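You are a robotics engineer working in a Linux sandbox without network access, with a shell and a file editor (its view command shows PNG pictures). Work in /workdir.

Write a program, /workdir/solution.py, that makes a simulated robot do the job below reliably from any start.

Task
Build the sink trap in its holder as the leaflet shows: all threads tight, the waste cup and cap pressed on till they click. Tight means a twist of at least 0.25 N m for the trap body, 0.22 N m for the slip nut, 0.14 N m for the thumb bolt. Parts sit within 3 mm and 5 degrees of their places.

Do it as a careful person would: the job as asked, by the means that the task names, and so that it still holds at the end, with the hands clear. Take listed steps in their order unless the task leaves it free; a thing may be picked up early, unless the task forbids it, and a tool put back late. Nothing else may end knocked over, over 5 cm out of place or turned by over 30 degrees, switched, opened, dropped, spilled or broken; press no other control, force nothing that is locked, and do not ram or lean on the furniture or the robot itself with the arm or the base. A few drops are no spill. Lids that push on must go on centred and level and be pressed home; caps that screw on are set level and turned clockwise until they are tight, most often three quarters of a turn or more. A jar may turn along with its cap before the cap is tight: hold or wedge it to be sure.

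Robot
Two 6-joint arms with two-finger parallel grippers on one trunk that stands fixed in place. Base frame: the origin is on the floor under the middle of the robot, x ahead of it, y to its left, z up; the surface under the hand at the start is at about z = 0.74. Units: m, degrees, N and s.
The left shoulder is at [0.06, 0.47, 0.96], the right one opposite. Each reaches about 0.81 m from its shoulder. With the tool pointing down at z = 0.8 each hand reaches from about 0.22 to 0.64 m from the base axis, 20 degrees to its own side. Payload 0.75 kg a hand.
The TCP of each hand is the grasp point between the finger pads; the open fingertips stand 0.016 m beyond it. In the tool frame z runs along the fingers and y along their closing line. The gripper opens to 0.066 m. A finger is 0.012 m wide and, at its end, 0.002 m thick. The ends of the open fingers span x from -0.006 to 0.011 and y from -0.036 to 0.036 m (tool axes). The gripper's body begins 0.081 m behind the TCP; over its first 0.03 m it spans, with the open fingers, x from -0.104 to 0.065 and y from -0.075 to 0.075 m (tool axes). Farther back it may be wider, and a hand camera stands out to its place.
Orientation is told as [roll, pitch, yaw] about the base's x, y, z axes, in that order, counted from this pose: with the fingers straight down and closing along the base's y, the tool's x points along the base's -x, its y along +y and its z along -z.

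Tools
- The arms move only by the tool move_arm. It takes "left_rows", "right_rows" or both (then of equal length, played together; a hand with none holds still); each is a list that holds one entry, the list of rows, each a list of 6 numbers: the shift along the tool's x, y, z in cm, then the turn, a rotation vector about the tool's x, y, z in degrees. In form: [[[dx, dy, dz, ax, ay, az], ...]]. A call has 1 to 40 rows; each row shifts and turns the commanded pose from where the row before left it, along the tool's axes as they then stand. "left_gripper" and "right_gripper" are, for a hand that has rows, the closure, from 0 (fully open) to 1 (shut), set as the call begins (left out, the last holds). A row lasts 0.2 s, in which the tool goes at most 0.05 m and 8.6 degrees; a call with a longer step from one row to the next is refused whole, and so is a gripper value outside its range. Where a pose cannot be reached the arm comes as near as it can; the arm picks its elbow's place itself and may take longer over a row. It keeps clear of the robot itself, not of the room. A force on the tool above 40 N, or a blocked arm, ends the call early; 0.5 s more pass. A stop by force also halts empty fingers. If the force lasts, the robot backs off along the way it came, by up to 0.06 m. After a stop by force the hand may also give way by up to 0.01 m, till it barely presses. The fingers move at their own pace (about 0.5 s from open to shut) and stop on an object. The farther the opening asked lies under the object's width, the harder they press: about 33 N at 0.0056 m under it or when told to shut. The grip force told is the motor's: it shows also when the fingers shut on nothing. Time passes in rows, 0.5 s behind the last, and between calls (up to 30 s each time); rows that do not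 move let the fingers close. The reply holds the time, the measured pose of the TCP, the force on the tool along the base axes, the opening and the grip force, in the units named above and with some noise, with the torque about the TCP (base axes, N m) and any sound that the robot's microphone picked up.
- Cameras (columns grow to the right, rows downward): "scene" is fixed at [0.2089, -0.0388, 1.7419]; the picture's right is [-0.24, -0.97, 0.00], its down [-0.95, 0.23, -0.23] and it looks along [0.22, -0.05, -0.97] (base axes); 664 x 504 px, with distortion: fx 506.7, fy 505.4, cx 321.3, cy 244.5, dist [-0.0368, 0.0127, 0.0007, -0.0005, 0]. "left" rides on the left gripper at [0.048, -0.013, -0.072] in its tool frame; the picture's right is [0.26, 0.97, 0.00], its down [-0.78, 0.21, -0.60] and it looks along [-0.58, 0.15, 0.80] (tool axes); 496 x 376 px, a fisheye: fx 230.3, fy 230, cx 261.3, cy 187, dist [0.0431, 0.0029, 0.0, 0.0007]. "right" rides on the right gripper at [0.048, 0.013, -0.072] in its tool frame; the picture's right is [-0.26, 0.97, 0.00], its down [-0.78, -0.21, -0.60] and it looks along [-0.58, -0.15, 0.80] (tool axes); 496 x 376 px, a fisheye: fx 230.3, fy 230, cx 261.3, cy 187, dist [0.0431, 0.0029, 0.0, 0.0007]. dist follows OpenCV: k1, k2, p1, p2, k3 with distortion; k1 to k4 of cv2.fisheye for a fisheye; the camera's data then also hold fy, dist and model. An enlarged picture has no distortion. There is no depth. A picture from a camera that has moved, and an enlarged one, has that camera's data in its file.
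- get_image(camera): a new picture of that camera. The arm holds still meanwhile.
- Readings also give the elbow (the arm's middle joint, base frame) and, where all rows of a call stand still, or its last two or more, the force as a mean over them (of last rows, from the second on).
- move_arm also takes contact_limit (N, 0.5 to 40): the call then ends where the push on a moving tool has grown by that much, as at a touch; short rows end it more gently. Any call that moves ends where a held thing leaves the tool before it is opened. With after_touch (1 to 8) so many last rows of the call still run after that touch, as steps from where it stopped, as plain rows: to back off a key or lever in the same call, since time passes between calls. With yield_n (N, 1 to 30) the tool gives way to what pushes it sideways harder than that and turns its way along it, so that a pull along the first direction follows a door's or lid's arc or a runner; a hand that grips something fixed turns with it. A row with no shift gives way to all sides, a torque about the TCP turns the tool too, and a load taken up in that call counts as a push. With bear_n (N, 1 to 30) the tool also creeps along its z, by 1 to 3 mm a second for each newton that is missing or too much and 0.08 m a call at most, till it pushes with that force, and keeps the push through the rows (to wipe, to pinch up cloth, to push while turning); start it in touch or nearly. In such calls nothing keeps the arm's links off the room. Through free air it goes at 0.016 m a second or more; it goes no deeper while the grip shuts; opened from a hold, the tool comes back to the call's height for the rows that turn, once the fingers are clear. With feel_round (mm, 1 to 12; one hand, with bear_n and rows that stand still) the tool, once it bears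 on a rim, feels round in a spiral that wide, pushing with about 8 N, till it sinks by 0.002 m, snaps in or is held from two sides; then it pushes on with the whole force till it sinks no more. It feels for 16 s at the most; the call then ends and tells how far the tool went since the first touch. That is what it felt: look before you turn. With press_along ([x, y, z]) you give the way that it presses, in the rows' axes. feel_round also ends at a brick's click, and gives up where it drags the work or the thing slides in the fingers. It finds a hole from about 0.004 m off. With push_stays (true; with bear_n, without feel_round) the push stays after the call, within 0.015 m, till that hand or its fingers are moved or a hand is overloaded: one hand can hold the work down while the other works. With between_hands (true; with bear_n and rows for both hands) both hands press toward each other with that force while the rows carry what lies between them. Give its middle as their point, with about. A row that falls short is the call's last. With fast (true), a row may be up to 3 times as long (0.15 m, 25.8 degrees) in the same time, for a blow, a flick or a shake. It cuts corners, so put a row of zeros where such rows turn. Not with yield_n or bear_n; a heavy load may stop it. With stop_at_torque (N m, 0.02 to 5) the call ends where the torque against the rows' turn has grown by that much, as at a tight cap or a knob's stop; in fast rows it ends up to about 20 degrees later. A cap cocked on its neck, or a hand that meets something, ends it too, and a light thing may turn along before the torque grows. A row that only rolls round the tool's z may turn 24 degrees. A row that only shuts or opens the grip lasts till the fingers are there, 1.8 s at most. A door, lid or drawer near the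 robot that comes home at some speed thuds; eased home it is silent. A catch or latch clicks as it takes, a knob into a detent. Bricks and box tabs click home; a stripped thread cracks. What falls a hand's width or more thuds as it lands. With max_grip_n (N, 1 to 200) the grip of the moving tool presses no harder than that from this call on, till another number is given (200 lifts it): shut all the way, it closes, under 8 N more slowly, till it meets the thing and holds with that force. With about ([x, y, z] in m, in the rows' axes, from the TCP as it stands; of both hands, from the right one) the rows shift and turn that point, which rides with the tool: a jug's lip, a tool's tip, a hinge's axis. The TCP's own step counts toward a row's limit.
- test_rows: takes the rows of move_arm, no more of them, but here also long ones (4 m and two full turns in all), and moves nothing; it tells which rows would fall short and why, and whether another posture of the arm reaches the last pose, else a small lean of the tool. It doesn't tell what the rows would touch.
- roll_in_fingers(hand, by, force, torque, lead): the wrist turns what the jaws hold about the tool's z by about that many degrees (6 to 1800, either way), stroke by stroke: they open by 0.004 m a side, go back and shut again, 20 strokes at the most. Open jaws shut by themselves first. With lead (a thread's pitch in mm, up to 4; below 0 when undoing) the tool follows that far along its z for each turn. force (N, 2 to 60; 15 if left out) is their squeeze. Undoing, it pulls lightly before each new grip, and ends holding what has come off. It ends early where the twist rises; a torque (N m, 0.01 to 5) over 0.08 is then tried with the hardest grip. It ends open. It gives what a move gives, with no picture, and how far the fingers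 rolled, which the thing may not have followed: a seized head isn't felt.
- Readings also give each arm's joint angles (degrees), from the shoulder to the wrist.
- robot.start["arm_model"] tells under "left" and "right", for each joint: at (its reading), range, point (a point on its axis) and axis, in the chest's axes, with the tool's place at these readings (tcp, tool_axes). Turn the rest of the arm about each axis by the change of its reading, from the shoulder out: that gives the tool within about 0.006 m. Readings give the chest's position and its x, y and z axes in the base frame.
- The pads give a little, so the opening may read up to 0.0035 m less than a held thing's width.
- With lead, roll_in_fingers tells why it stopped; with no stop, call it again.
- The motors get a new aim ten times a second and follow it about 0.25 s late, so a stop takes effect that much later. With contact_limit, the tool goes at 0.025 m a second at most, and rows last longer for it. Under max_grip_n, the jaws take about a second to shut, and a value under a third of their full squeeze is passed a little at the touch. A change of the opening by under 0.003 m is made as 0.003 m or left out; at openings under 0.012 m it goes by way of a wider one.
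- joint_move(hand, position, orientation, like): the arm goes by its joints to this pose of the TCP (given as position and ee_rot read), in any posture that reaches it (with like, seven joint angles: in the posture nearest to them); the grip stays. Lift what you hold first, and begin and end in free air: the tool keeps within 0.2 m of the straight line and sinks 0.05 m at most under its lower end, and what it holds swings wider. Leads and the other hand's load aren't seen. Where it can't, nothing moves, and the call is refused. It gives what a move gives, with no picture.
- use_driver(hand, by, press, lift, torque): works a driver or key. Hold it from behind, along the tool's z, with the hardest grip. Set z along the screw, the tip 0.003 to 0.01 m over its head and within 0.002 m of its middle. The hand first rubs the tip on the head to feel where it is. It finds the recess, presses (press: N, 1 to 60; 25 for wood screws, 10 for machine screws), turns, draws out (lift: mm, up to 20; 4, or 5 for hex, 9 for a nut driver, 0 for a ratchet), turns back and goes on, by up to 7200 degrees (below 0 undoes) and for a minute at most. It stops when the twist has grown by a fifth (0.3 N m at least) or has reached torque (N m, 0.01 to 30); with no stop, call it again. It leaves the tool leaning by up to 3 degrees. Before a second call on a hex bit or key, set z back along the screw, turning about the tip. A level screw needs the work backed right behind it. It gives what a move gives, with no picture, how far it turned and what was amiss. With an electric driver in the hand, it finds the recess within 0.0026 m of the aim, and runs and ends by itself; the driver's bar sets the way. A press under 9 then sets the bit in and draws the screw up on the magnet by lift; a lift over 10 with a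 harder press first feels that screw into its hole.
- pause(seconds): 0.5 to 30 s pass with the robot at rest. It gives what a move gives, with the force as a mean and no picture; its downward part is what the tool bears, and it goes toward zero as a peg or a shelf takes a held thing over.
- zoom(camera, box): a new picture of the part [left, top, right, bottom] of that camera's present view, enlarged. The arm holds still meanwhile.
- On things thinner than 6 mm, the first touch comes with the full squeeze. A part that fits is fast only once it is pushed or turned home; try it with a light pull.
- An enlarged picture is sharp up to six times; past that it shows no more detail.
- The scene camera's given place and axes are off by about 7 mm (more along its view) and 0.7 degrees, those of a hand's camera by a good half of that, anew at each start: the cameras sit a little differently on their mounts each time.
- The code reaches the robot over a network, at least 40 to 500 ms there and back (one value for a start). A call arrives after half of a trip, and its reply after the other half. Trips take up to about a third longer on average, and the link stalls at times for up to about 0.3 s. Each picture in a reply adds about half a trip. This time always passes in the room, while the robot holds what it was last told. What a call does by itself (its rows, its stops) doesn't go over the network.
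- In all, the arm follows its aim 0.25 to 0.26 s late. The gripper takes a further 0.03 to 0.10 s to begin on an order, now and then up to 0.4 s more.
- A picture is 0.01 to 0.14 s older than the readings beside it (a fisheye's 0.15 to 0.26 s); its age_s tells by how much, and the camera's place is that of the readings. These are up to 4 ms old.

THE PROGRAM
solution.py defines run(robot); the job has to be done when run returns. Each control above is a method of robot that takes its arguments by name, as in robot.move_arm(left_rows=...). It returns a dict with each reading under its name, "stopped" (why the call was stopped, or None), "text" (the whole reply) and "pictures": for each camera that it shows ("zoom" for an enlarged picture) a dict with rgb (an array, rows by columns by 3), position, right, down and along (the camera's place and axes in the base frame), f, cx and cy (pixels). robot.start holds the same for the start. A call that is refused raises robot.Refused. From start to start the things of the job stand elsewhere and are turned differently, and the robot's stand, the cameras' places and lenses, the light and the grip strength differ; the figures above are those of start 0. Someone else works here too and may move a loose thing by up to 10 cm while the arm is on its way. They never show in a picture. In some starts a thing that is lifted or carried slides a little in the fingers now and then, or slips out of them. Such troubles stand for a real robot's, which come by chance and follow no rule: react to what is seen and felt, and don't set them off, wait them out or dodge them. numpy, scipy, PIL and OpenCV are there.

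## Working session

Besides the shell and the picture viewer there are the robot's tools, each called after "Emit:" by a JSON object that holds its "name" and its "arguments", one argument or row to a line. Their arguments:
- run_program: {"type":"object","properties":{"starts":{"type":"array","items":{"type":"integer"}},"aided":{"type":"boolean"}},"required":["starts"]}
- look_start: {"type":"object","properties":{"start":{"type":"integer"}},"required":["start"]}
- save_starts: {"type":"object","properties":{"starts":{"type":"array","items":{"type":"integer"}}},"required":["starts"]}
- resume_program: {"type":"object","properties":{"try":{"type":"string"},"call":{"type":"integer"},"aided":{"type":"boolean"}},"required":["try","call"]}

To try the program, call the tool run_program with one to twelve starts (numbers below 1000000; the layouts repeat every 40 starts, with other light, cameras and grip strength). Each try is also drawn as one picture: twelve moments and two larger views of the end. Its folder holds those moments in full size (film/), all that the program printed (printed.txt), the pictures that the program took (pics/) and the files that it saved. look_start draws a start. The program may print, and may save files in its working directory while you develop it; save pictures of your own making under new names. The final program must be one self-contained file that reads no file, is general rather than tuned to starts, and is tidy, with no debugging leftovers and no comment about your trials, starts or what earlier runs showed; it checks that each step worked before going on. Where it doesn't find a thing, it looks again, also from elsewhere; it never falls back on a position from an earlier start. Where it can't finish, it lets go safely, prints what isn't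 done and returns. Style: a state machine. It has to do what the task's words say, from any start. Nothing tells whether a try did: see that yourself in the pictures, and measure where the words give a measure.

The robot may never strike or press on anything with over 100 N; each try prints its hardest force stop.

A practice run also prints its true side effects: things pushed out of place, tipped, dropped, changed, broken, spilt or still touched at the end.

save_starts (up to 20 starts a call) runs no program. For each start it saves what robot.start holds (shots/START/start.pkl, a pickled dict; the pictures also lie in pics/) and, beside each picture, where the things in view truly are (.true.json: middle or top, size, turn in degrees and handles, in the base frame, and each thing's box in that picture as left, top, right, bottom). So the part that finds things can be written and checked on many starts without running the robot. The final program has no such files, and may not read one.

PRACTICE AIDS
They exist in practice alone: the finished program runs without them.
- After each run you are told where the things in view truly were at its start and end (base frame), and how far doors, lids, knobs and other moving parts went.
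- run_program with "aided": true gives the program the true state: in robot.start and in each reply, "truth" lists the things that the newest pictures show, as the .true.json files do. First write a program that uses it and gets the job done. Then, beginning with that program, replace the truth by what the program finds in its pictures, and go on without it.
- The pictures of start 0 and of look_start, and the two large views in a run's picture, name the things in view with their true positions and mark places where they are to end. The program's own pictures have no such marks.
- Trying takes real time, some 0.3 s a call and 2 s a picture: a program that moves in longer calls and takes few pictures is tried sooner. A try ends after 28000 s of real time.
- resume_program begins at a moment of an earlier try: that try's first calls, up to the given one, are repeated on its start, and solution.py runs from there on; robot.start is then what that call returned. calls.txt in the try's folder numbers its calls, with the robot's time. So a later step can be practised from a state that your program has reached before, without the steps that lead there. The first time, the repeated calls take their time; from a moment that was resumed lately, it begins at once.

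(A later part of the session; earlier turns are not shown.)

```bash
cd /workdir; cat src/d_arm.py src/e_parts.py
```

```text
# -------------------------------------------------------------------------------------------- arms

FULL_OPENING = 0.066
JOINT_STIFFNESS = np.array([145, 190, 270, 30, 130, 15])  # N m per radian of lag behind the aim
# Each joint lags behind its aim by: a bias, a share of its gravity torque, and friction the way it moves.
LAG_GUESS = DEG * np.array([(0, 0, 0.14), (-0.4, -0.125, 1.02), (-0.15, 0, 0.38),
                            (-0.05, -0.3, 0.17), (-0.1, -0.1, 0.14), (0, 0, 0.12)])
LAG_DOUBT = DEG * np.array([(0.15, 0, 0.02), (0.3, 0.03, 0.05), (0.2, 0.03, 0.04),
                            (0.2, 0.3, 0.03), (0.2, 0.2, 0.03), (0.2, 0, 0.03)])
LAG_NOISE = DEG * np.array([0.08, 0.13, 0.2, 0.25, 0.15, 0.3])
# The hand is off from its readings by: joint offsets, a twist of the whole scene, and a local rest.
SCENE_PIVOT = np.array([0.5, -0.05, BOARD_TOP])
OFFSET_DOUBT = np.r_[DEG * np.array([1, 1.5, 2, 3, 2.5, 2.5]), DEG * np.array([0.1, 0.1, 0.6]),
                     MM * np.array([10, 10, 2]), [0.4 * DEG] * 3, [1.5 * MM] * 3]
HAND_BOX = (70, 0, 450, 260)
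FINGER_BOX = (130, 80, 390, 300)


class Link:
    """The calls to the robot, with its newest readings and the sounds that it reported."""

    def __init__(self, robot):
        self.robot, self.readings, self.sounds = robot, robot.start, []

    def call(self, control, **arguments):
        try:
            reply = getattr(self.robot, control)(**arguments)
        except self.robot.Refused as refusal:
            raise Setback(f"{control} was refused: {refusal}") from None
        if "left_position" in reply:
            self.readings = reply
        self.sounds += [line for line in reply["text"].splitlines() if line.startswith("heard")]
        return reply

    def zoom(self, camera, box):
        return View.of(self.call("zoom", camera=camera, box=[float(edge) for edge in box])["pictures"]["zoom"])


class Arm:
    """One soft arm. It learns how far its joints lag, and from pictures where its hand truly is."""

    def __init__(self, link, side):
        self.link, self.side = link, side
        self.aim = self.joints
        self.lag_model = LAG_GUESS.copy()
        self.lag_spread = np.array([np.diag(doubt ** 2) for doubt in LAG_DOUBT])
        self.offsets = np.zeros(18)
        self.offset_spread = np.diag(OFFSET_DOUBT ** 2)
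        self.last_seen_at = self.joints
        self.mount = inverse(self.told_pose) @ View.of(link.robot.start["pictures"][side]).pose
        self.calibrated = self.has_bearings = False
        self.load = None  # the Thing in the hand, with its pose in the tool frame

    # What the readings say

    def reading(self, name):
        return self.link.readings[f"{self.side}_{name}"]

    @property
    def width(self):
        return self.reading("width")

    @property
    def told_pose(self):
        roll, pitch, yaw = np.radians(self.reading("ee_rot"))
        return shift(*self.reading("position")) @ rz(yaw) @ ry(pitch) @ rx(roll) @ POINTING_DOWN

    @property
    def joints(self):
        """The joint readings, with the digits that rounding took restored from the told pose."""
        coarse = np.radians(np.delete(self.reading("joint angles"), 2)) * JOINT_SIGNS[self.side]
        rest = np.nan_to_num(wrap(backward(self.side, self.told_pose) - coarse))
        return coarse + np.clip(rest, -0.06 * DEG, 0.06 * DEG)

    @property
    def twist_felt(self):
        """The torque on the hand about the upright through its pad."""
        arm = self.told_pose[:3, :3] @ PAD
        return (self.reading("ft_torque") - np.cross(arm, self.reading("ft_force")))[2]

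    # Where the hand truly is

    def corrections(self):
        """The joint offsets, the turn and the shift that the true tool has beyond them."""
        joints, scene, local = self.offsets.reshape(3, 6)
        return joints, twisted(np.eye(4), scene, SCENE_PIVOT), twisted(np.eye(4), local * (1, 1, 1, 0, 0, 0)), local[3:]

    def tool_at(self, readings):
        """The tool's true poses at these joint readings."""
        joints, scene, turn, move = self.corrections()
        poses = forward(self.side, readings + joints)
        poses[..., :3, :3] = turn[:3, :3] @ poses[..., :3, :3]
        poses[..., :3, 3] += move
        return scene @ poses

    @property
    def tool(self):
        return self.tool_at(self.joints)

    @property
    def pad(self):
        return apply(self.tool, PAD)

    def solve(self, tools):
        """The joint readings at which the tool truly has these poses."""
        joints, scene, turn, move = self.corrections()
        poses = inverse(scene) @ tools
        poses[..., :3, :3] = turn[:3, :3].T @ poses[..., :3, :3]
        poses[..., :3, 3] -= move
        return backward(self.side, poses) - joints

    def camera_doubt(self):
        """How the camera's pose hangs on the offsets, whose spread grows with the way since the last look."""
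        way = abs(self.joints - self.last_seen_at)
        self.last_seen_at = self.joints
        drift = np.r_[(0.006 * way) ** 2, np.zeros(6), OFFSET_DOUBT[12:] ** 2 * min(1.0, 0.05 + way.sum() / 2)]
        self.offset_spread += np.diag(drift)
        eye = (self.tool @ self.mount)[:3, 3]
        slopes = np.c_[jacobian(self.side, self.joints + self.offsets[:6], eye),
                       lever(eye - SCENE_PIVOT), lever(eye - self.tool[:3, 3])]
        return slopes, slopes @ self.offset_spread @ slopes.T

    def correct(self, camera, spread, slopes, doubt):
        """Kalman update with the camera pose that a picture gave and the spread that it left."""
        gain = self.offset_spread @ slopes.T @ inverse(doubt)
        self.offsets += gain @ twist_between(self.tool @ self.mount, camera)
        self.offset_spread -= gain @ (doubt - spread) @ gain.T
        self.offsets[12:] += twist_between(self.tool, camera @ inverse(self.mount))

    def lose_bearings(self):
        self.offset_spread += np.diag(OFFSET_DOUBT ** 2) / 4
        self.has_bearings = False

    def calibrate(self):
        """Finds out how the camera sits on the hand, by the open fingers in its picture."""
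        mount = finger_mount(self.link.zoom(self.side, FINGER_BOX), self.mount, self.width)
        if mount is not None:
            self.mount, self.calibrated = mount, True

    def picture(self):
        view = self.link.zoom(self.side, HAND_BOX)
        view.pose = self.tool @ self.mount
        return view

    def gripper(self):
        return Thing("gripper", gripper_shape(self.width), self.tool)

    def carried(self):
        return Thing(self.load.name, self.load.shape, self.tool @ self.load.pose)

    def balls(self, joints, width, loaded=False):
        """Centres and radii of the balls that stand in for the arm at these joint readings."""
        riding = hand_balls(width)
        if loaded and self.load:
            skin = apply(self.load.pose, self.load.shape.skin[::5])
            riding = np.vstack([riding, np.c_[skin, np.zeros(len(skin))]])
        links = link_balls(self.side, joints)
        centres = np.concatenate([apply(self.tool_at(joints), riding[:, :3]), links], -2)
        return centres, np.r_[riding[:, 3], np.full(links.shape[-2], LINK_RADIUS)]

    def body(self, joints=None):
        return Thing("arm", Balls(*self.balls(self.joints if joints is None else joints, self.width)), np.eye(4))

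    # Motion

    def lag_terms(self, joints, ways):
        return np.stack(np.broadcast_arrays(1.0, gravity_torques(self.side, joints), ways), -1)

    def aim_for(self, joints, ways=0.0):
        """What to command so that the joints come to these angles, moving the given ways."""
        return joints + (self.lag_terms(joints, ways) * self.lag_model).sum(-1)

    def learn_lag(self, terms, lag, usable):
        for j in np.flatnonzero(usable):
            spread = self.lag_spread[j]
            variance = terms[j] @ spread @ terms[j] + LAG_NOISE[j] ** 2
            gain, limit = spread @ terms[j] / variance, 2 * np.sqrt(variance)
            self.lag_model[j] += gain * np.clip(lag[j] - terms[j] @ self.lag_model[j], -limit, limit)
            spread -= np.outer(gain, terms[j] @ spread)

    def jump(self, joints):
        """Goes by the robot's own joint move, after which its commanded pose is known again."""
        aim = self.aim_for(joints)
        pose = forward(self.side, aim)
        turn = pose @ POINTING_DOWN
        angles = np.arctan2(turn[2, 1], turn[2, 2]), -np.arcsin(turn[2, 0]), np.arctan2(turn[1, 0], turn[0, 0])
        self.aim = self.aim_for(self.joints)
        reply = self.link.call(
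            "joint_move", hand=self.side, position=pose[:3, 3].tolist(), orientation=np.degrees(angles).tolist(),
            like=np.insert(np.degrees(aim * JOINT_SIGNS[self.side]), 2, 0).tolist())
        if reply["stopped"]:
            self.aim = self.aim_for(self.joints)
            raise Setback(f"the {self.side} arm was stopped: {reply['stopped']}")
        self.aim = aim

    def rows_through(self, aims):
        poses = forward(self.side, np.vstack([self.aim, aims]))
        steps = inverse(poses[:-1]) @ poses[1:]
        return np.array([twist_between(np.eye(4), step) for step in steps])[:, (3, 4, 5, 0, 1, 2)] * np.repeat(
            (100, 1 / DEG), 3)

    def send(self, aims, opening=None, force=None):
        """Commands joint aims, one row each unless a step is too long. Opening and force set the grip."""
        rows = self.rows_through(aims)
        counts = np.ceil(np.maximum(norm(rows[:, :3]) / 4.6, norm(rows[:, 3:]) / 8.25) + 1e-6).astype(int)
        knots = np.vstack([self.aim, aims])
        aims = np.vstack([np.linspace(a, b, count + 1)[1:] for a, b, count in zip(knots, knots[1:], counts)])
        options = {} if opening is None else {f"{self.side}_gripper": float(np.clip(1 - opening / FULL_OPENING, 0, 1))}
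        if force is not None:
            options["max_grip_n"] = force
        for first in range(0, len(aims), 40):
            batch = aims[first:first + 40]
            options[f"{self.side}_rows"] = [self.rows_through(batch).round(5).tolist()]
            reply = self.link.call("move_arm", **options)
            self.aim = batch[-1]
            if reply["stopped"] or "out of reach" in reply["text"]:
                self.jump(self.joints)
                raise Setback(f"the {self.side} arm was stopped: {reply['stopped'] or 'out of reach'}")

    def follow(self, path, free=True, wrench=None, **grip):
        """Runs along a joint path. A free move teaches the lag; a wrench is kept up all the way."""
        start = self.joints
        steps = np.diff(path, axis=0, prepend=start[None])
        if not (np.isfinite(path).all() and path[:, 4].min() > 9 * DEG and abs(steps).max() < 45 * DEG
                and abs(path[:, (3, 5)]).max() < 173 * DEG):
            raise Setback(f"the {self.side} arm cannot follow its path")
        ways, end = np.clip(steps / (0.05 * DEG), -1, 1), path[-1]
        aims = self.aim_for(path, ways)
        if wrench is None:
            self.send([*aims, aims[-1], aims[-1], self.aim_for(end)], **grip)
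        else:
            aims += [self.give_for(joints, wrench) for joints in path]
            self.send([*aims, aims[-1]], **grip)
        self.lag_spread[:, 0, 0] += (0.01 * DEG) ** 2 + (0.003 * (end - start)) ** 2
        if free and wrench is None:
            one_way = np.cumprod(steps[::-1] * ways[-1] > 0, 0)
            moved = (((self.joints - start) * ways[-1] > 0.03 * DEG) | (abs(end - self.joints) > 0.1 * DEG)
                     | (abs((steps[::-1] * one_way).sum(0)) > DEG))
            self.learn_lag(self.lag_terms(end, ways[-1]), aims[-1] - self.joints, moved & (abs(ways[-1]) == 1))

    def give_for(self, joints, wrench):
        """How much farther to aim so that the pad exerts this torque and force."""
        return jacobian(self.side, joints, apply(forward(self.side, joints), PAD)).T @ wrench / JOINT_STIFFNESS

    def travel(self, stops, **grip):
        """Goes in straight joint lines through the stops, easing in and out."""
        stops = np.vstack([self.joints, stops])
        marks = np.r_[0, np.cumsum(abs(np.diff(stops, axis=0)).max(1) + 1e-6)]
        count = int(marks[-1] / (5 * DEG)) + 3
        along = marks[-1] * (1 - np.cos(np.pi * np.arange(1, count + 1) / count)) / 2
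        along = np.union1d(along, marks[1:-1])
        self.follow(np.array([np.interp(along, marks, angles) for angles in stops.T]).T, **grip)

    def glide(self, goal, step=8 * MM, **options):
        """Moves the tool in a straight line."""
        start = self.tool
        twist = twist_between(start, goal)
        count = int(max(norm(twist[3:]) / step, norm(twist[:3]) / (4 * DEG))) + 1
        self.follow(self.solve(np.array([twisted(start, twist * (k + 1) / count) for k in range(count)])), **options)

    def miss(self, goal):
        """How far the pad or the load's foot is off; height counts half, and a turn counts at a finger's length."""
        point = self.load.pose[:3, 3] if self.load else PAD
        offset = apply(self.tool, point) - apply(goal, point)
        return max(norm(offset * (1, 1, 0.5)), norm(twist_between(self.tool, goal)[:3]) * 0.06)

    def settle(self, goal, tolerance, tries=5, **options):
        """Repeats a move until the sticking joints have come close enough."""
        for _ in range(tries):
            if self.miss(goal) < tolerance:
                break
            self.glide(goal, **options)

    def squeeze(self, opening, force=200, rows=4):
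        self.send([self.aim] * rows, opening=opening, force=force)

    def push_down(self, force, rows=3):
        """Presses straight down with about this force and keeps pressing."""
        aim = self.aim_for(self.joints) + self.give_for(self.joints, np.r_[0, 0, 0, -force * UP])
        self.send([*np.linspace(self.aim, aim, 4)[1:], *[aim] * rows])

    def let_go(self, opening):
        """Takes the push off and opens the fingers."""
        self.send([self.aim_for(self.joints)] * 3, opening=opening, force=200)


# ------------------------------------------------------------------------------------------- parts

FROM_THE_TOP = (8, 20, 28, 36, 44, 52, 60, 68)  # angles between the fingers and the part's axis
FROM_THE_SIDE = (80, 90, 100)
FROM_THE_FOOT = (112, 124, 136, 148)


@dataclass(frozen=True)
class Grip:
    """The pad's height on the part's axis, the width that the fingers read there, and how they may come."""
    height: float
    width: float
    pitches: tuple = FROM_THE_TOP
    aside: float = 0.0

    @property
    def opening(self):
        return min((self.width + (14 if self.aside else 18)) * MM, FULL_OPENING)

    def holds(self, width):
        return abs(width - self.width * MM) < min(3.5, 0.7 * self.width) * MM

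    def tool(self, heading, pitch, flip=0.0):
        """The tool's pose in the part's frame."""
        return rz(heading) @ shift(0, self.aside * MM, self.height * MM) @ hand_pose(0.0, pitch, flip)


@dataclass(eq=False)
class Part:
    """One step of the leaflet. Heights are those of the part's foot above the board."""
    name: str
    shape: Shape
    colour: str
    joining: str  # set down, dropped over a neck, pressed or screwed
    mouth: float  # where it first meets the trap on its way down
    entry: float  # how far down it goes without force
    seat: float  # where it ends
    grips: tuple
    sides: int = 0  # in how many turns about its axis it is alike; 0 if round
    reversible: bool = False
    lying: tuple = ()  # the rolls at which it can lie on its side
    stands: bool = True
    turns: float = 0.0
    tight: float = 0.0  # N m
    steadied: bool = False  # whether the other hand must keep the part below from turning along
    poke: Grip = None  # how the fingertips stand on it to press it home without holding it

    @property
    def height(self):
        return self.shape.bounds[1][2]

    def middle(self, pose):
        return pose @ shift(z=self.height / 2)

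    def sits_right(self, pose, level):
        """For its pose on the trap's axis. A thin ring may still hang high, since the next part takes it down."""
        x, y, z = apply(pose, self.height / 2 * UP) - self.height / 2 * UP
        if self.height < 10 * MM:
            return np.hypot(x, y) < 3 * MM and z < (self.mouth - 1.5) * MM
        highest = self.entry * MM if self.turns else level
        return np.hypot(x, y) < 3 * MM and tilt_of(pose) < 5 * DEG and z < highest + 3 * MM

    def alike(self, pose):
        """The poses that cannot be told from this one."""
        spun = pose @ rz(circle(self.sides or 24))
        return np.vstack([spun, spun @ shift(z=self.height) @ rx(np.pi)]) if self.reversible else spun


WALL_GRIPS = (Grip(6, 2.4, aside=26.5), Grip(6, 2.4, aside=-26.5))
STEPS = (
    Part("sediment cup", SEDIMENT_CUP, "pale", "set", 28, 10, 10,
         (Grip(52.2, 47), Grip(30, 55, FROM_THE_SIDE + FROM_THE_FOOT)), sides=4),
    Part("lower sealing ring", SEALING_RING, "black", "drop", 66, 67, 54, WALL_GRIPS, reversible=True),
    Part("trap body", TRAP_BODY, "pale", "screw", 66, 66, 58,
         (Grip(64.2, 38.5), Grip(5, 55.5, FROM_THE_SIDE + FROM_THE_FOOT)), sides=1,
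         lying=(90, -90), turns=3.03, tight=0.25),
    Part("dip tube", DIP_TUBE, "pale", "set", 126, 91, 91,
         (Grip(82, 31), Grip(47.5, 31, FROM_THE_SIDE)), reversible=True, lying=(0,)),
    Part("red washer", RED_WASHER, "red", "set", 186, 126, 126, (Grip(7.5, 39),), reversible=True),
    Part("slip nut", SLIP_NUT, "pale", "screw", 186, 125, 117,
         (Grip(12.7, 47.6), Grip(7.3, 47.6, FROM_THE_FOOT)), turns=3.23, tight=0.22),
    Part("waste cup", WASTE_CUP, "pale", "press", 186, 175, 171.5,
         (Grip(30.7, 55.3), Grip(26, 55.3, FROM_THE_SIDE + FROM_THE_FOOT)), poke=Grip(44, 46.5)),
    Part("upper sealing ring", SEALING_RING, "black", "drop", 212.5, 213.5, 209.4, WALL_GRIPS, reversible=True),
    Part("waste strainer", STRAINER, "pale", "set", 212.5, 199, 199, (Grip(17.7, 58),)),
    Part("thumb bolt", THUMB_BOLT, "gold", "screw", 203, 194, 191,
         (Grip(36.7, 18.5), Grip(26, 18.5, FROM_THE_SIDE + FROM_THE_FOOT)),
         lying=(0,), stands=False, turns=3.4, tight=0.14, steadied=True),
    Part("waste cap", WASTE_CAP, "pale", "press", 233, 226, 224, (Grip(9.2, 41),), poke=Grip(19.5, 8)),
)
PARTS = {part.name: part for part in STEPS}


class World:
    """Where the board, the holder, the parts that are in the trap and the loose ones are believed to be."""

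    def __init__(self):
        self.board = Thing("board", BOARD, np.eye(4))
        self.holder = Thing("holder", HOLDER, np.eye(4))
        self.leaflet = Thing("leaflet", LEAFLET, np.eye(4))
        self.trap = []
        self.levels = {}  # the height above the board of each part in the trap
        self.loose = {}
        self.steadied = False  # whether a hand holds the trap

    def fittings(self):
        return Thing("fittings", BOARD_FITTINGS, self.board.pose)

    def obstacles(self, but=()):
        things = [Thing("stand", ROBOT_STAND, np.eye(4)), self.leaflet, self.holder, *self.trap, *self.loose.values()]
        return [thing for thing in things if thing.name not in [other.name for other in but]]

    def top_near(self, point):
        """The height of the highest thing under a hand that is at this point."""
        skins = [apply(thing.pose, thing.shape.skin) for thing in (*self.trap, *self.loose.values())]
        return max(skin[norm((skin - point)[:, :2]) < 50 * MM, 2].max(initial=BOARD_TOP + 10 * MM)
                   for skin in skins + [point[None] - UP])

    def ground_level(self, points, inset=0.0, fittings=True):
        """The height of what lies under each point: the table, the board, the holder or the board's fittings."""
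        level = np.full(len(points), TABLE_TOP)
        for thing in [self.board, self.holder] + [self.fittings()] * fittings:
            x, y, _ = apply(inverse(thing.pose), points).T
            for (x0, x1), (y0, y1), (_, top) in thing.shape.boxes:
                over = (x > x0 + inset) & (x < x1 - inset) & (y > y0 + inset) & (y < y1 - inset)
                level[over] = np.maximum(level[over], BOARD_TOP + top)
        return level

    def rested(self, part, pose, level_within=4):
        """The pose made level if it nearly is, and lowered or raised till the part touches the ground."""
        middle = part.middle(pose)[:3, 3]
        if middle[2] > BOARD_TOP + 58 * MM:
            return pose
        lean = tilt_of(pose) - np.round(tilt_of(pose) / (np.pi / 2)) * np.pi / 2
        if abs(lean) < level_within * DEG:
            pose = twisted(pose, np.r_[unit(np.cross(pose[:3, 2], UP)) * lean, 0, 0, 0], middle)
        skin = apply(pose, part.shape.skin)
        return raised(pose, (self.ground_level(skin, 0.5 * MM, fittings=part.joining == "drop") - skin[:, 2]).max())

    def axis(self, but=None):
        """The trap's axis at the board's level, as its highest rigid part gives it, turned like the holder."""
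        rigid = [thing for thing in self.trap if PARTS[thing.name].height > 10 * MM and thing is not but]
        if not rigid:
            return self.holder.pose
        top = max(rigid, key=lambda thing: self.levels[thing.name] + PARTS[thing.name].height)
        return top.pose @ shift(z=-self.levels[top.name]) @ rz(yaw_of(self.holder.pose) - yaw_of(top.pose))

    def sort_rings(self):
        """Of two loose rings, the left one is to go in first."""
        rings = [thing for thing in self.loose.values() if thing.shape is SEALING_RING]
        if len(rings) == 2:
            right, left = sorted((ring.pose for ring in rings), key=lambda pose: pose[1, 3])
            self.loose["lower sealing ring"].pose, self.loose["upper sealing ring"].pose = left, right

    def put_in_trap(self, part, level, yaw):
        self.take_from_trap(part)
        axis = self.axis()
        self.trap.append(Thing(part.name, part.shape, axis @ shift(z=level) @ rz(yaw - yaw_of(axis))))
        self.levels[part.name] = level

    def take_from_trap(self, part):
        self.trap = [thing for thing in self.trap if thing.name != part.name]

    def in_trap(self, part):
        return next((thing for thing in self.trap if thing.name == part.name), None)

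    def straighten(self):
        """Stands the trap upright on its foot, as it does when left alone."""
        if self.trap and not self.steadied:
            foot = np.clip(apply(inverse(self.holder.pose), self.trap[0].pose[:3, 3]), -1.5 * MM, 1.5 * MM)
            x, y, _ = apply(self.holder.pose, foot)
            for thing in self.trap:
                thing.pose = shift(x, y, BOARD_TOP + self.levels[thing.name]) @ rz(yaw_of(thing.pose))
```

```bash
cd /workdir; cat src/f_seeing.py src/g_looking.py
```

```text
# ------------------------------------------------------------------------------------------ seeing

SURE_FIT, GOOD_FIT, FAIR_FIT, POOR_FIT = 0.78, 0.66, 0.5, 0.35
WORK_AREA = np.array([(-0.26, -0.40), (0.22, 0.42)])  # corners about the holder's place on the board
SCENE_CAMERA_DOUBT = (0.45, (4.5, 4.5, 7))


def stitched_view(link, corners, resolution=0.6 * MM):
    """Enlarged pictures from the scene camera, joined into one view that covers the corners."""
    plain = View.of(link.robot.start["pictures"]["scene"])
    along = corners.mean(0) - plain.eye
    zoom = np.clip(norm(along) / resolution / plain.focal, 1, 5.5)
    right = unit(np.cross(along, np.cross(corners[1] - corners[0], along)))
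    pose = shift(*plain.eye)
    pose[:3, :3] = np.c_[right, np.cross(unit(along), right), unit(along)]
    span = View(plain.rgb, zoom * plain.focal, (0, 0), pose).pixels(corners)
    width, height = np.minimum(np.ptp(span, axis=0), 2200).astype(int)
    view = View(np.zeros((height, width, 3), np.uint8), zoom * plain.focal, -span.min(0), pose)
    wanted = cv2.convexHull(plain.pixels(corners).astype(np.float32))
    first, last = np.maximum(wanted.min((0, 1)), 0), np.minimum(wanted.max((0, 1)), plain.size)
    size = plain.size / zoom
    counts = np.ceil((last - first) / (0.92 * size)).astype(int)
    deepest = np.zeros((height, width), np.uint8)
    for index in np.ndindex(*counts):
        corner = np.clip(first + (last - first) * (np.array(index) + 0.5) / counts - size / 2, 0, plain.size - size)
        box = corner + size * np.array([(0, 0), (1, 0), (1, 1), (0, 1)])
        if cv2.intersectConvexConvex(wanted, box.astype(np.float32))[0] > 0.02 * size.prod():
            tile = link.zoom("scene", [*box[0], *box[2]])
            warp = partial(cv2.warpPerspective, M=view.projection @ inverse(tile.projection), dsize=(width, height))
            rows, columns = (np.minimum(np.arange(n), np.arange(n)[::-1]) for n in tile.rgb.shape[:2])
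            depth = warp(np.minimum(np.minimum.outer(rows, columns), 255).astype(np.uint8))
            view.rgb[depth > deepest] = warp(tile.rgb, flags=cv2.INTER_CUBIC)[depth > deepest]
            deepest = np.maximum(deepest, depth)
    return view


def blue_board(view):
    """The board's rough pose, from the largest blue patch."""
    count, labels, stats, _ = cv2.connectedComponentsWithStats(view.masks["blue"].astype(np.uint8))
    if count < 2:
        raise Setback("the blue board is not in sight")
    patch = view.on_level(np.argwhere(labels == 1 + stats[1:, cv2.CC_STAT_AREA].argmax())[:, ::-1], BOARD_TOP)
    corners = cv2.boxPoints(cv2.minAreaRect(patch[:, :2].astype(np.float32))).astype(float)
    x, y = min(corners[1] - corners[0], corners[2] - corners[1], key=norm)
    return shift(*corners.mean(0), BOARD_TOP) @ rz(np.arctan(y / x)) @ shift(x=-np.mean(BOARD_OUTLINE[:2]) * MM)


def best_fit(fits, enough, rating=Fit.quality):
    """The best of the fits; they are made one by one until one is good enough."""
    best = None
    for fit in fits:
        if best is None or rating(fit) > rating(best):
            best = fit
        if rating(best) > enough:
            break
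    return best


def fit_alone(view, things, blockers, freedoms, starts=((0, 0),), scale=1.0):
    """Fits things in a view whose camera is known: where they are, then by coarse searches from the starts."""
    def fits():
        yield Fit(view, things, blockers, freedoms).refine()
        for start in starts:
            fit = Fit(view, things, blockers, freedoms)
            fit.state[0, 3:5] = start
            fit.hunt(0, rounds=6, spacing=9, scale=scale)
            yield fit.refine()
    return best_fit(fits(), SURE_FIT)


def grid(xs, ys):
    """All pairs, those nearest to the origin first."""
    pairs = np.stack(np.meshgrid(xs, ys), -1).reshape(-1, 2)
    return pairs[np.argsort(norm(pairs), kind="stable")]


def locate_board(view, world, anew):
    """Fits the board in a scene view, and mends the view's camera pose by it. Once found, the board stays put."""
    freedoms = [Freedom.within([world.board], view.pose, *SCENE_CAMERA_DOUBT),
                Freedom.within([world.board], world.board.pose, (0, 0, 2), (10, 10, 0))]

    def fits():
        for _ in range(4):
            fit = Fit(view, [world.board], [], freedoms)
            for k, scale in ((1, 1.0), (0, 1.2), (1, 0.2), (0, 0.4)):
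                fit.hunt(k, rounds=5, spacing=20, scale=scale)
            yield fit.refine().refine()

    fit = best_fit(fits(), GOOD_FIT)
    if fit.quality() < FAIR_FIT:
        raise Setback("the board's outline is not clear")
    seen = fit.placed(world.board)
    if anew:
        world.board.pose = world.holder.pose = fit.placed(world.board, slice(1, None))
    view.pose = world.board.pose @ inverse(seen) @ view.pose


def locate_holder(view, world):
    """Fits the holder, and moves what stands in it along."""
    world.straighten()
    holder = world.holder
    fit = fit_alone(view, [holder], world.trap, [Freedom.within([holder], holder.pose, (0, 0, 2), (4, 4, 0))])
    if fit.quality() < GOOD_FIT:
        anywhere = Freedom.within([holder, *world.trap], holder.pose, (0, 0, 25), (40, 40, 0))
        fit = best_fit([fit, fit_alone(view, [holder], world.trap, [anywhere], grid(*[range(-3, 4)] * 2), 0.6)], 1)
    if fit.quality() < FAIR_FIT:
        raise Setback("the holder is not in sight")
    motion = fit.motion(holder)
    for thing in (holder, *world.trap):
        thing.pose = motion @ thing.pose


def locate_leaflet(view, world):
    """Fits the leaflet that leans behind the board; unseen, it is taken to be right at the board's edge."""
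    world.leaflet.pose = world.board.pose @ LEAFLET_PLACE
    behind = Freedom.within([world.leaflet], shift(*world.leaflet.pose[:3, 3]), (0.3, 1, 8), (25, 25, 1))
    fit = fit_alone(view, [world.leaflet], [], [behind], grid([0], range(-5, 6)), 0.7)
    world.leaflet.pose = fit.placed(world.leaflet) if fit.quality() > FAIR_FIT else shift(-0.03) @ world.leaflet.pose


def rest_turns(part, any_way):
    """The orientations in which a part is usually found, or all in which it can rest."""
    yaws = rz(circle(16))
    turns = list(yaws[:16 // part.sides] if part.sides else yaws[:1]) if part.stands or any_way else []
    if part.height < 25 * MM and (part.joining != "drop" or any_way):
        turns += list(rz(circle(6)) @ ry(17 * DEG))
    if any_way and not part.reversible:
        turns += [turn @ rx(np.pi) for turn in turns]
    for roll in part.lying or ((0,) if any_way and part.height > 15 * MM else ()):
        for lean in (90, 110, 76) if any_way else (90,):
            turns += list(yaws[:8 if part.reversible and lean == 90 else 16] @ ry(lean * DEG) @ rz(roll * DEG))
    return grounded(part, turns)


def grounded(part, turns):
    """Poses of the part, turned in these ways, with its middle over the origin and its lowest point at 0."""
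    centred = np.array(turns) @ shift(z=-part.height / 2)
    return raised(centred, -apply(centred, part.shape.skin)[..., 2].min(1))


def free_spots(view, world, part, area, blockers):
    """Points on the ground in an area where the view shows edges and the part's colour, and nothing known."""
    pixel = norm(apply(world.board.pose, np.r_[area.mean(0), 0]) - view.eye) / view.focal
    window = int(norm(np.subtract(*part.shape.bounds)) / pixel)
    busy, tinted = (cv2.blur(image.astype(np.float32), (window, window))
                    for image in (view.edge_map[0], view.masks[part.colour]))
    spots = np.mgrid[area[0, 0]:area[1, 0]:4 * pixel, area[0, 1]:area[1, 1]:4 * pixel].reshape(2, -1).T
    spots = apply(world.board.pose, np.c_[spots, np.zeros(len(spots))])
    spots[:, 2] = world.ground_level(spots, fittings=False)
    middles = spots + UP * min(part.height / 2, 25 * MM)
    seen = view.pixels(middles)
    places = view.index(seen)
    likely = np.flatnonzero(view.shows(seen, window / 4) & (busy.take(places, mode="clip") > 1.2 / window)
                            & (tinted.take(places, mode="clip") > 0.04))
    likely = likely[~hidden(middles[likely], view.eye, blockers)]
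    return spots[likely], places[likely], pixel


def scan(view, world, part, area, blockers, any_way):
    """Slides the part's outline over an area of the table; gives the likeliest poses, the best first."""
    spots, places, pixel = free_spots(view, world, part, area, blockers)
    size = max(0.16 * pixel * view.focal, 50 * MM)
    cells = np.floor((spots[:, :2] - spots[:, :2].min(0, initial=1)) / size) @ (1, 1000)
    turns, found = rest_turns(part, any_way), []
    for cell in np.unique(cells):
        members, moves = spots[cells == cell], places[cells == cell]
        middle = np.argmin(norm(members - members.mean(0)))
        for turn in turns:
            pose = shift(*members[middle]) @ turn
            points, tangents, _ = outline(view, [Thing(part.name, part.shape, pose)], [], 8 * MM / pixel)
            edges, core = (view.index(view.pixels(p))[:, None] + (moves - moves[middle])
                           for p in (points, apply(pose, part.shape.core[::2])))
            score = view.closeness(edges, view.normals(points, tangents), 7) - 0.4 * len(points)
            score[view.masks[part.colour].take(core, mode="clip").mean(0) < 0.35] = 0
            for _ in range(2):
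                best = score.argmax()
                if score[best] > 0:
                    found.append((score[best], shift(*members[best]) @ turn))
                score[(abs(members - members[best]) < 25 * MM).all(1)] = 0
    return [pose for _, pose in sorted(found, key=lambda entry: -entry[0])]


def fit_loose(view, world, part, pose, blockers):
    """Fits a loose part from a rough pose; gives evidence, quality and pose. A level rest is believed sooner."""
    thing, found = Thing(part.name, part.shape, pose), [(0.0, 0.0, pose)]
    for lean, starts, belief in ((8, [(0, 0)], 0.0), (6, [], 0.93), (0.7, [], 1.0)):
        thing.pose = world.rested(part, thing.pose, level_within=4 if lean > 1 else 25)
        fit = fit_alone(view, [thing], blockers, part_freedoms(thing, lean, 2.5), starts)
        thing.pose = fit.placed(thing)
        if fit.quality() < POOR_FIT:
            break
        if shows_colour(view, part, thing.pose, blockers):
            found.append((belief * (fit.weights - POOR_FIT).sum(), fit.quality(), thing.pose))
    return max(found, key=lambda entry: entry[0])


def shows_colour(view, part, pose, blockers):
    """Whether most of the part is in sight, and has its colour there."""
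    core = apply(pose, part.shape.core)
    seen = core[view.shows(view.pixels(core)) & ~hidden(core, view.eye, blockers)]
    return len(seen) > 0.4 * len(core) and view.masks[part.colour].take(view.index(view.pixels(seen))).mean() > 0.45


def part_freedoms(thing, lean, slide, rise=None):
    """A part may lean, turn, slide and rise a little (degrees and millimetres), and spin about its own axis."""
    middle = PARTS[thing.name].middle(thing.pose)
    return [Freedom.within([thing], shift(*middle[:3, 3]), (lean, lean, 7), (slide, slide, rise or 0.6 + lean / 10)),
            Freedom.within([thing], middle, (0, 0, 6), 0)]


def find_part(view, world, part, area, blockers, any_way):
    """The quality and the pose of the best fit of a part in an area, apart from all that is known."""
    known = [*world.loose.values(), *world.trap]
    blockers = [world.leaflet, world.holder, *blockers] + [Thing(t.name, t.shape.filled, t.pose) for t in known]
    tried, best = [], (0.0, 0.0, None)
    for pose in scan(view, world, part, area, blockers, any_way):
        middle = part.middle(pose)[:3, 3]
        if sum(norm(middle - other) < 20 * MM for other in tried) < 2 + 2 * any_way:
            tried.append(middle)
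            found = fit_loose(view, world, part, pose, blockers)
            if found[0] > best[0] and not overlaps(part, found[2], known):
                best = found
        if len(tried) == 8 + 6 * any_way or (len(tried) > 2 and best[1] > GOOD_FIT):
            break
    return best[1:]


def overlaps(part, pose, things):
    solids = [Thing(thing.name, thing.shape.filled, thing.pose) for thing in things]
    return np.mean(clearance(apply(pose, part.shape.core), 0, solids) < 0) > 0.15


def find_parts(view, world, parts, area, blockers=()):
    """Notes the parts that a view shows as loose. The clearest fits have the first choice of a place."""
    for any_way, bar in ((False, SURE_FIT), (False, GOOD_FIT + 0.04), (True, FAIR_FIT + 0.1)):
        missing = [part for part in parts if part.name not in world.loose]
        found = [(*find_part(view, world, part, area, blockers, any_way), part) for part in missing]
        for quality, pose, part in sorted(found, key=lambda entry: (entry[2].shape is WASTE_CAP, -entry[0])):
            if quality > bar and not overlaps(part, pose, world.loose.values()):
                world.loose[part.name] = Thing(part.name, part.shape, pose)


def clearance(points, radii, things, enough=40 * MM):
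    """For each ball (or point) the gap to the nearest of the things; wider gaps count as `enough`."""
    flat, radii = points.reshape(-1, 3), np.broadcast_to(radii, points.shape[:-1]).ravel()
    gaps = np.full(len(flat), enough)
    for thing in things:
        local, (low, high) = apply(inverse(thing.pose), flat), thing.shape.bounds
        x, y, z = np.maximum(low - local, local - high).T
        near = np.flatnonzero(np.maximum(np.maximum(x, y), z) - radii < gaps)
        gaps[near] = np.minimum(gaps[near], thing.shape.distance(local[near]) - radii[near])
    return gaps.reshape(points.shape[:-1])


# ----------------------------------------------------------------------------- the hand's own view

def look(arm, other_arm, world, focus=None, doubt=()):
    """Finds the hand camera against the board and all on it, and fits the focus within its doubt.

    Gives the fit, which tells how well each thing showed.
    """
    world.straighten()
    slopes, camera_doubt = arm.camera_doubt()
    view = arm.picture()
    standing = [world.holder, *world.trap]
    loose = [thing for thing in world.loose.values() if thing is focus or view.shows(view.pixels(thing.pose[:3, 3]))]
    things = [world.board, *standing, *loose]
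    blockers = [arm.gripper(), other_arm.gripper()] + ([arm.carried()] if arm.load else [])
    freedoms = [Freedom(things, view.eye, np.linalg.cholesky(camera_doubt)),
                Freedom.within(standing, world.holder.pose, (0, 0, 0.3), (0.5, 0.5, 0))]
    for swaying, play in ((world.trap, 0.7), (world.trap[3:], 0.2)):
        if swaying:
            freedoms.append(Freedom.within(swaying, swaying[0].pose, (0.4, 0.4, 2), (play, play, 0.3)))
    freedoms += [part_freedoms(thing, 3, 2.5)[0] for thing in loose if thing is not focus]
    if focus:
        freedoms += part_freedoms(focus, *doubt)

    def fits():
        for scale in (1.0, 1.0, 1.6, 2.5):
            fit = Fit(view, things, blockers, freedoms)
            fit.hunt(0, scale=scale)
            if focus:
                fit.hunt(len(freedoms) - 2, rounds=5, spacing=8, scale=scale)
            yield fit.refine()

    fit = best_fit(fits(), GOOD_FIT, lambda one: (one.quality() + one.quality([focus] if focus else None)) / 2)
    quality = fit.quality([focus])
    if max(fit.quality(), fit.quality([thing for thing in things if thing is not focus])) < FAIR_FIT:
        arm.lose_bearings()
        raise Setback(f"the {arm.side} hand's camera does not see what it should")
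    root = freedoms[0].root
    camera = inverse(fit.motion(world.board)) @ view.pose
    arm.correct(camera, root @ fit.spread[:6, :6] @ root.T, slopes, camera_doubt)
    view.pose = arm.tool @ arm.mount
    moved = standing + [thing for thing in loose if thing is focus and quality > FAIR_FIT]
    for thing, pose in [(thing, fit.placed(thing, slice(1, None))) for thing in moved]:
        thing.pose = pose
    if focus:
        focus.pose = best_spin(view, focus, blockers + [thing for thing in standing if thing is not focus])
    arm.has_bearings = True
    return fit


def best_spin(view, thing, blockers):
    """The thing's pose turned about its own axis to where its outline fits best."""
    def evidence(pose):
        points, tangents, _ = outline(view, [Thing(thing.name, thing.shape, pose)], blockers, 5)
        places = view.index(view.pixels(points))[:, None]
        return view.closeness(places, view.normals(points, tangents), 3)[0] - POOR_FIT * len(points)

    sides = PARTS[thing.name].sides
    return max(thing.pose @ rz(wrap(circle(30)) / sides), key=evidence) if sides else thing.pose


def fit_load(view, arm, world):
    """Finds how the part sits in the fingers, in which it may have slid or swung. Gives the fit's quality."""
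    carried, blockers = arm.carried(), [arm.gripper(), *world.trap]
    spin = part_freedoms(carried, 0, 0)[1]

    def fits():
        for scale in (1, 2, 4, 4):
            play = Freedom.within([carried], arm.tool @ shift(*PAD), (2, 4 * scale, 2), (1.5 * scale, 1, 1.5 * scale))
            fit = Fit(view, [carried], blockers, [play, spin])
            fit.hunt(0, rounds=4 + scale, spacing=7)
            yield fit.refine()

    fit = best_fit(fits(), GOOD_FIT)
    if fit.quality() > FAIR_FIT:
        arm.load.pose = inverse(arm.tool) @ fit.placed(carried)
    return fit.quality()
```

```bash
cd /workdir; cat src/h_planning.py
```

```text
# ---------------------------------------------------------------------------------------- planning

STAND_OFF = 62 * MM
STEEPEST = 72 * DEG  # the most that a hand leans when it picks or places
STAGING_COST = 6.0  # of putting a part down to take it anew, in units of strain
OUTLET_TO_THE_FRONT = np.pi + 11 * DEG  # how the trap body starts on its thread to end as the leaflet shows


@dataclass
class Pick:
    """How to take a part, and where to put it down first if it cannot go straight into the trap."""
    arm: Arm
    grip: Grip
    pose: np.ndarray  # of the part, among those that look alike
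    tool: np.ndarray
    rest: np.ndarray
    cost: float


@dataclass
class Sweep:
    """How a hand holds a part in the trap, and over which headings it can turn it clockwise."""
    arm: Arm
    pitch: float
    flip: float
    start: float
    span: float
    cost: float


@cache
def grasps(part, grip):
    """The tool's poses in the part's frame, without those that differ only by the part's symmetry."""
    headings = circle(24)[:24 // part.sides] if part.sides else [0.0]
    return np.array([grip.tool(heading, pitch * DEG, flip)
                     for heading, pitch, flip in product(headings, grip.pitches, (0, np.pi))])


class Planner:
    """Chooses arms, grasps and paths by what they cost in strain and in closeness to other things."""

    def __init__(self, world, arms):
        self.world, self.arms = world, arms

    def crowding(self, centres, radii, near=(), others=(), margin=5 * MM):
        """The cost of coming close to things, infinite at a touch. Fingers may come near some of them."""
        ground = self.world.ground_level(centres.reshape(-1, 3)).reshape(centres.shape[:-1])
        close = np.minimum(centres[..., 2] - radii - ground, clearance(centres, radii, near))
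        apart = clearance(centres, radii, [*self.world.obstacles(but=near), *others], 4 * margin + 20 * MM)
        room = (np.minimum(apart, close + 5 * MM) / (margin + 0.4 * radii)).min(-1)
        touch = (np.minimum(apart, close) < 0.3 * radii - 0.5 * MM).any(-1)
        return np.where(touch, np.inf, 6 * np.maximum(1 - room, 0) ** 2)

    def costs(self, arm, tools, stand_offs, width, near=(), others=(), steepest=STEEPEST, margin=5 * MM):
        """The cost of bringing the tool to each pose from its stand-off; infinite where that cannot be."""
        pitch = np.pi - tilt_of(tools)
        costs, upright = np.full(pitch.shape, np.inf), pitch < steepest
        joints, before = arm.solve(tools[upright]), arm.solve(stand_offs[upright])
        effort = strain(joints) + strain(before) / 2 + ((pitch[upright] / steepest - 0.45) / 0.36) ** 2
        usable = (effort < 20) & (abs(joints - before).max(-1) < 60 * DEG)
        effort[usable] += self.crowding(*arm.balls(joints[usable], width), near, others, margin)
        usable &= effort < 20
        effort[usable] += self.crowding(*arm.balls(before[usable], width), (), others, margin + 12 * MM) / 2
        costs[upright] = np.where(usable, effort, np.inf)
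        return costs

    # Taking parts and bringing them in

    def resting_costs(self, arm, part, pose, tools, width):
        """For tool poses that hold the part where it rests outside the trap."""
        near = [Thing(part.name, part.shape, pose), *self.world.trap]
        return self.costs(arm, tools, backed(tools, STAND_OFF), width, near)

    def entering_costs(self, arm, part, held, width):
        """The part's spins on the trap's axis, and the cost of each with each way (columns) to hold it."""
        spins = circle(4) if part.sides == 4 else circle(24) + OUTLET_TO_THE_FRONT
        tools = (self.world.axis() @ shift(z=part.entry * MM) @ rz(spins))[:, None] @ held
        near = [*self.world.trap, Thing(part.name, part.shape, shift(z=-1))]
        costs = self.costs(arm, tools, raised(tools, (part.mouth + 30 - part.entry) * MM), width, near)
        costs += 1.5 * (tools[..., 2, 0] > 0)  # a camera on the high side sees little under the part
        if part.turns:
            costs = 0.6 * costs + 0.2 * (np.roll(costs, 1, 0) + np.roll(costs, 2, 0))
        if part.sides == 1:
            costs[1:] += STAGING_COST + 3
        return spins, costs

    def rests(self, part):
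        """Poses in which the part can be put down, on a few level spots with room around them."""
        spots = apply(self.world.board.pose, np.c_[grid(np.arange(-6, 3), np.arange(-12, 13)) * 0.03, np.zeros(225)])
        size = norm(np.subtract(*part.shape.bounds)) / 2
        around = np.vstack([rim(radius, 0, count=24)[0] for radius in np.linspace(0, size + 8 * MM, 6)])
        levels = self.world.ground_level((spots[:, None] + around).reshape(-1, 3)).reshape(len(spots), -1)
        spots[:, 2] = levels[:, 0]
        others = self.world.obstacles(but=[part])
        room = np.minimum(*(clearance(spots + height * UP, 0, others, 0.1) for height in (5 * MM, 40 * MM)))
        merit = np.where((np.ptp(levels, axis=1) < MM) & (room > size + 15 * MM), room - 0.15 * abs(spots[:, 1]), -1)
        turns = list(rz(circle(4 if part.sides == 1 else 1))) if part.stands else []
        for roll in part.lying:
            turns += list(rz(circle(8)[:4 if part.reversible else 8]) @ ry(np.pi / 2) @ rz(roll * DEG))
        turns, rests = grounded(part, turns), []
        while merit.max() > -1 and len(rests) < 7 * len(turns):
            spot = spots[merit.argmax()]
            rests += list(shift(*spot) @ turns)
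            merit[norm(spots - spot) < 0.13] = -1
        return rests

    def put_down(self, arm, part, rests):
        """The easiest pose, among those like the rests, in which the arm can put its load down."""
        def cheapest(rest):
            poses = part.alike(rest)
            costs = self.resting_costs(arm, part, rest, poses @ inverse(arm.load.pose), arm.width + 16 * MM)
            return costs.min(), poses[costs.argmin()]

        return min(map(cheapest, rests), key=lambda entry: entry[0], default=(np.inf, None))

    def pick(self, part, restlessness=0.0, stagings=0):
        """The cheapest way to take a loose part and get it into the trap; restlessness varies the choice."""
        hands = list(product(self.arms, part.grips))
        ways = [(arm, grip, held) for arm, grip in hands for held in grasps(part, grip)]

        def holding(pose):
            return np.hstack([self.resting_costs(arm, part, pose, part.alike(pose)[:, None] @ grasps(part, grip),
                                                 grip.opening) for arm, grip in hands])

        pose = self.world.loose[part.name].pose
        taking = holding(pose)
        taking += restlessness * RANDOM.random(taking.shape)
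        ahead = np.hstack([self.entering_costs(arm, part, grasps(part, grip), grip.width * MM)[1].min(0)
                           for arm, grip in hands])
        detour, next_rests = STAGING_COST * (1 + stagings), [None] * len(ways)
        rests = self.rests(part) if (taking + ahead).min() > detour + 1 else []
        resting = np.array([holding(rest).min(0) for rest in rests])
        for _ in range(2 if rests else 0):
            staged = detour + resting + (resting + ahead).min(1)[:, None]
            for way in np.flatnonzero(staged.min(0) < ahead):
                ahead[way], next_rests[way] = staged[:, way].min(), rests[staged[:, way].argmin()]
        alike, way = np.unravel_index(np.argmin(taking + ahead), taking.shape)
        if not np.isfinite(taking[alike, way] + ahead[way]):
            raise Setback("no hand can take it from where it lies")
        arm, grip, held = ways[way]
        turned = part.alike(pose)[alike]
        return Pick(arm, grip, spun_like(turned, pose), turned @ held, next_rests[way], taking[alike, way] + ahead[way])

    # Turning parts

    def sweep(self, arm, part, others=()):
        """The best pitch and range of headings for turning a part that is in the trap."""
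        grip, sweeps = part.grips[0], []
        headings = circle(72)
        for pitch, flip in product(np.array(FROM_THE_TOP[:6]) * DEG, (0, np.pi)):
            tools = self.world.axis() @ shift(z=part.seat * MM) @ grip.tool(headings, pitch, flip)
            costs = self.costs(arm, tools, backed(tools, STAND_OFF), grip.opening, self.world.trap, others)
            for steps in range(6, 25, 2):
                windows = np.array([np.roll(costs, step) for step in range(steps + 1)])
                total = (windows.max(0) + windows.mean(0)) / 2 + 3 * 24 / steps + 1.5 * (flip > 0)
                sweeps.append(Sweep(arm, pitch, flip, headings[total.argmin()], steps * 5 * DEG, total.min()))
        return min(sweeps, key=lambda sweep: sweep.cost)

    def steadying(self, part):
        """For turning a part with one hand while the other holds the waste cup: sweep, helper, helper's grasp."""
        cup = PARTS["waste cup"]
        held = cup.grips[1].tool(circle(36)[:, None], np.array([52, 60, 68, 80, 90]) * DEG).reshape(-1, 4, 4)
        held = shift(z=cup.seat * MM) @ np.vstack([held, held @ shift(*PAD) @ rz(np.pi) @ shift(*-PAD)])
        tools, plans = self.world.axis() @ held, []
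        for arm, helper in permutations(self.arms):
            costs = self.costs(helper, tools, backed(tools, STAND_OFF), FULL_OPENING, self.world.trap,
                               steepest=150 * DEG)
            for k in np.argsort(costs)[:12:2]:
                if np.isfinite(costs[k]):
                    sweep = self.sweep(arm, part, [helper.body(helper.solve(tools[k]))])
                    plans.append((costs[k] + sweep.cost, sweep, helper, held[k]))
        if not any(np.isfinite(plan[0]) for plan in plans):
            raise Setback("there is no room for both hands at the trap")
        return min(plans, key=lambda plan: plan[0])[1:]

    # Getting about

    def viewpoint(self, point, distances, arms):
        """The arm and the tool pose from which a point is seen most easily."""
        aimed = shift(*point) @ hand_pose(circle(24)[:, None], np.array([8, 20, 32, 44]) * DEG)
        tools = np.vstack([backed(aimed, distance).reshape(-1, 4, 4) for distance in distances])
        costs = np.array([self.costs(arm, tools, tools, FULL_OPENING, margin=40 * MM) for arm in arms])
        costs += 8 * norm(tools[:, :3, 3] - point)
        if not np.isfinite(costs.min()):
            raise Setback("no hand can get a look at the place")
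        which, best = np.unravel_index(costs.argmin(), costs.shape)
        return arms[which], tools[best]

    def way_out(self, arm):
        """Where the hand goes to get clear of the work: back along its fingers or else up; with a load, up."""
        lowest = apply(arm.carried().pose, arm.load.shape.skin)[:, 2].min() if arm.load else arm.pad[2]
        lifted = raised(arm.tool, max(self.world.top_near(arm.pad) + 30 * MM - lowest, 10 * MM))
        ways = np.array([lifted] if arm.load else [backed(arm.tool, STAND_OFF), lifted, backed(arm.tool, 30 * MM)])
        others = [other.body() for other in self.arms if other is not arm]
        joints = arm.solve(ways)
        costs = np.minimum(strain(joints), 30) + np.where(np.isfinite(joints).all(1), 6 * np.arange(len(ways)), np.inf)
        costs += np.minimum(self.crowding(*arm.balls(np.nan_to_num(joints), arm.width), (), others), 60)
        return ways[costs.argmin()]

    def route(self, arm, goal):
        """Joint postures that lead the arm and its load clear of everything to the goal."""
        if not np.isfinite(goal).all():
            raise Setback(f"the {arm.side} arm cannot reach so far")
        others = [other.body() for other in self.arms if other is not arm]
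        ends = [arm.joints, goal]
        vias = [arm.solve(raised(arm.tool_at(end), height)) for end in ends for height in (0.05, 0.12, 0.22)]
        vias += [np.r_[end[0], np.array([-20, 100, 0, 70, 0]) * DEG] for end in ends]
        stops = ends + [via for via in vias if np.isfinite(strain(via))]

        def length(first, second):
            return norm((stops[second] - stops[first]) * (1, 1, 1, 0.4, 0.4, 0.4)) + 0.1

        @cache
        def risk(first, second):
            path = np.linspace(stops[first], stops[second], 2 + int(length(first, second) / (2.5 * DEG)))[1:]
            margin = (22 if arm.has_bearings else 45) * MM
            return self.crowding(*arm.balls(path, arm.width, loaded=True), (), others, margin).sum() / 4

        def total(measure, path):
            return sum(map(measure, path, path[1:]))

        paths = [(0, *between, 1) for count in range(4) for between in permutations(range(2, len(stops)), count)]
        least, best = np.inf, None
        for path in sorted(paths, key=partial(total, length)):
            if total(length, path) < least and total(length, path) + total(risk, path) < least:
                least, best = total(length, path) + total(risk, path), path
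        if best is None:
            raise Setback(f"the {arm.side} arm finds no free way")
        return [stops[stop] for stop in best[1:]]


def parking(arm, eye):
    """The arm's resting posture beside the board, and the one that hides least from the scene camera."""
    inward = -np.sign(SHOULDERS[arm.side][1])
    postures = [backward(arm.side, shift(0.40, -0.52 * inward, 1.02) @ hand_pose(0.0, 10 * DEG))]
    postures += [np.array([waist * inward, -25, 115, 0, 90, 0]) * DEG for waist in (0, -60, 80)]
    rays = unit(np.c_[grid(np.linspace(0.26, 0.66, 9), np.linspace(-0.48, 0.36, 18)), np.full(162, BOARD_TOP)] - eye)
    centres, radii = arm.balls(np.array(postures), FULL_OPENING)
    covered = (norm(np.cross((centres - eye)[:, :, None], rays)) < radii[:, None] + 10 * MM).any(1).sum(1)
    return postures[0], postures[np.argmin(covered + np.arange(len(postures)) * 1.5)]
```

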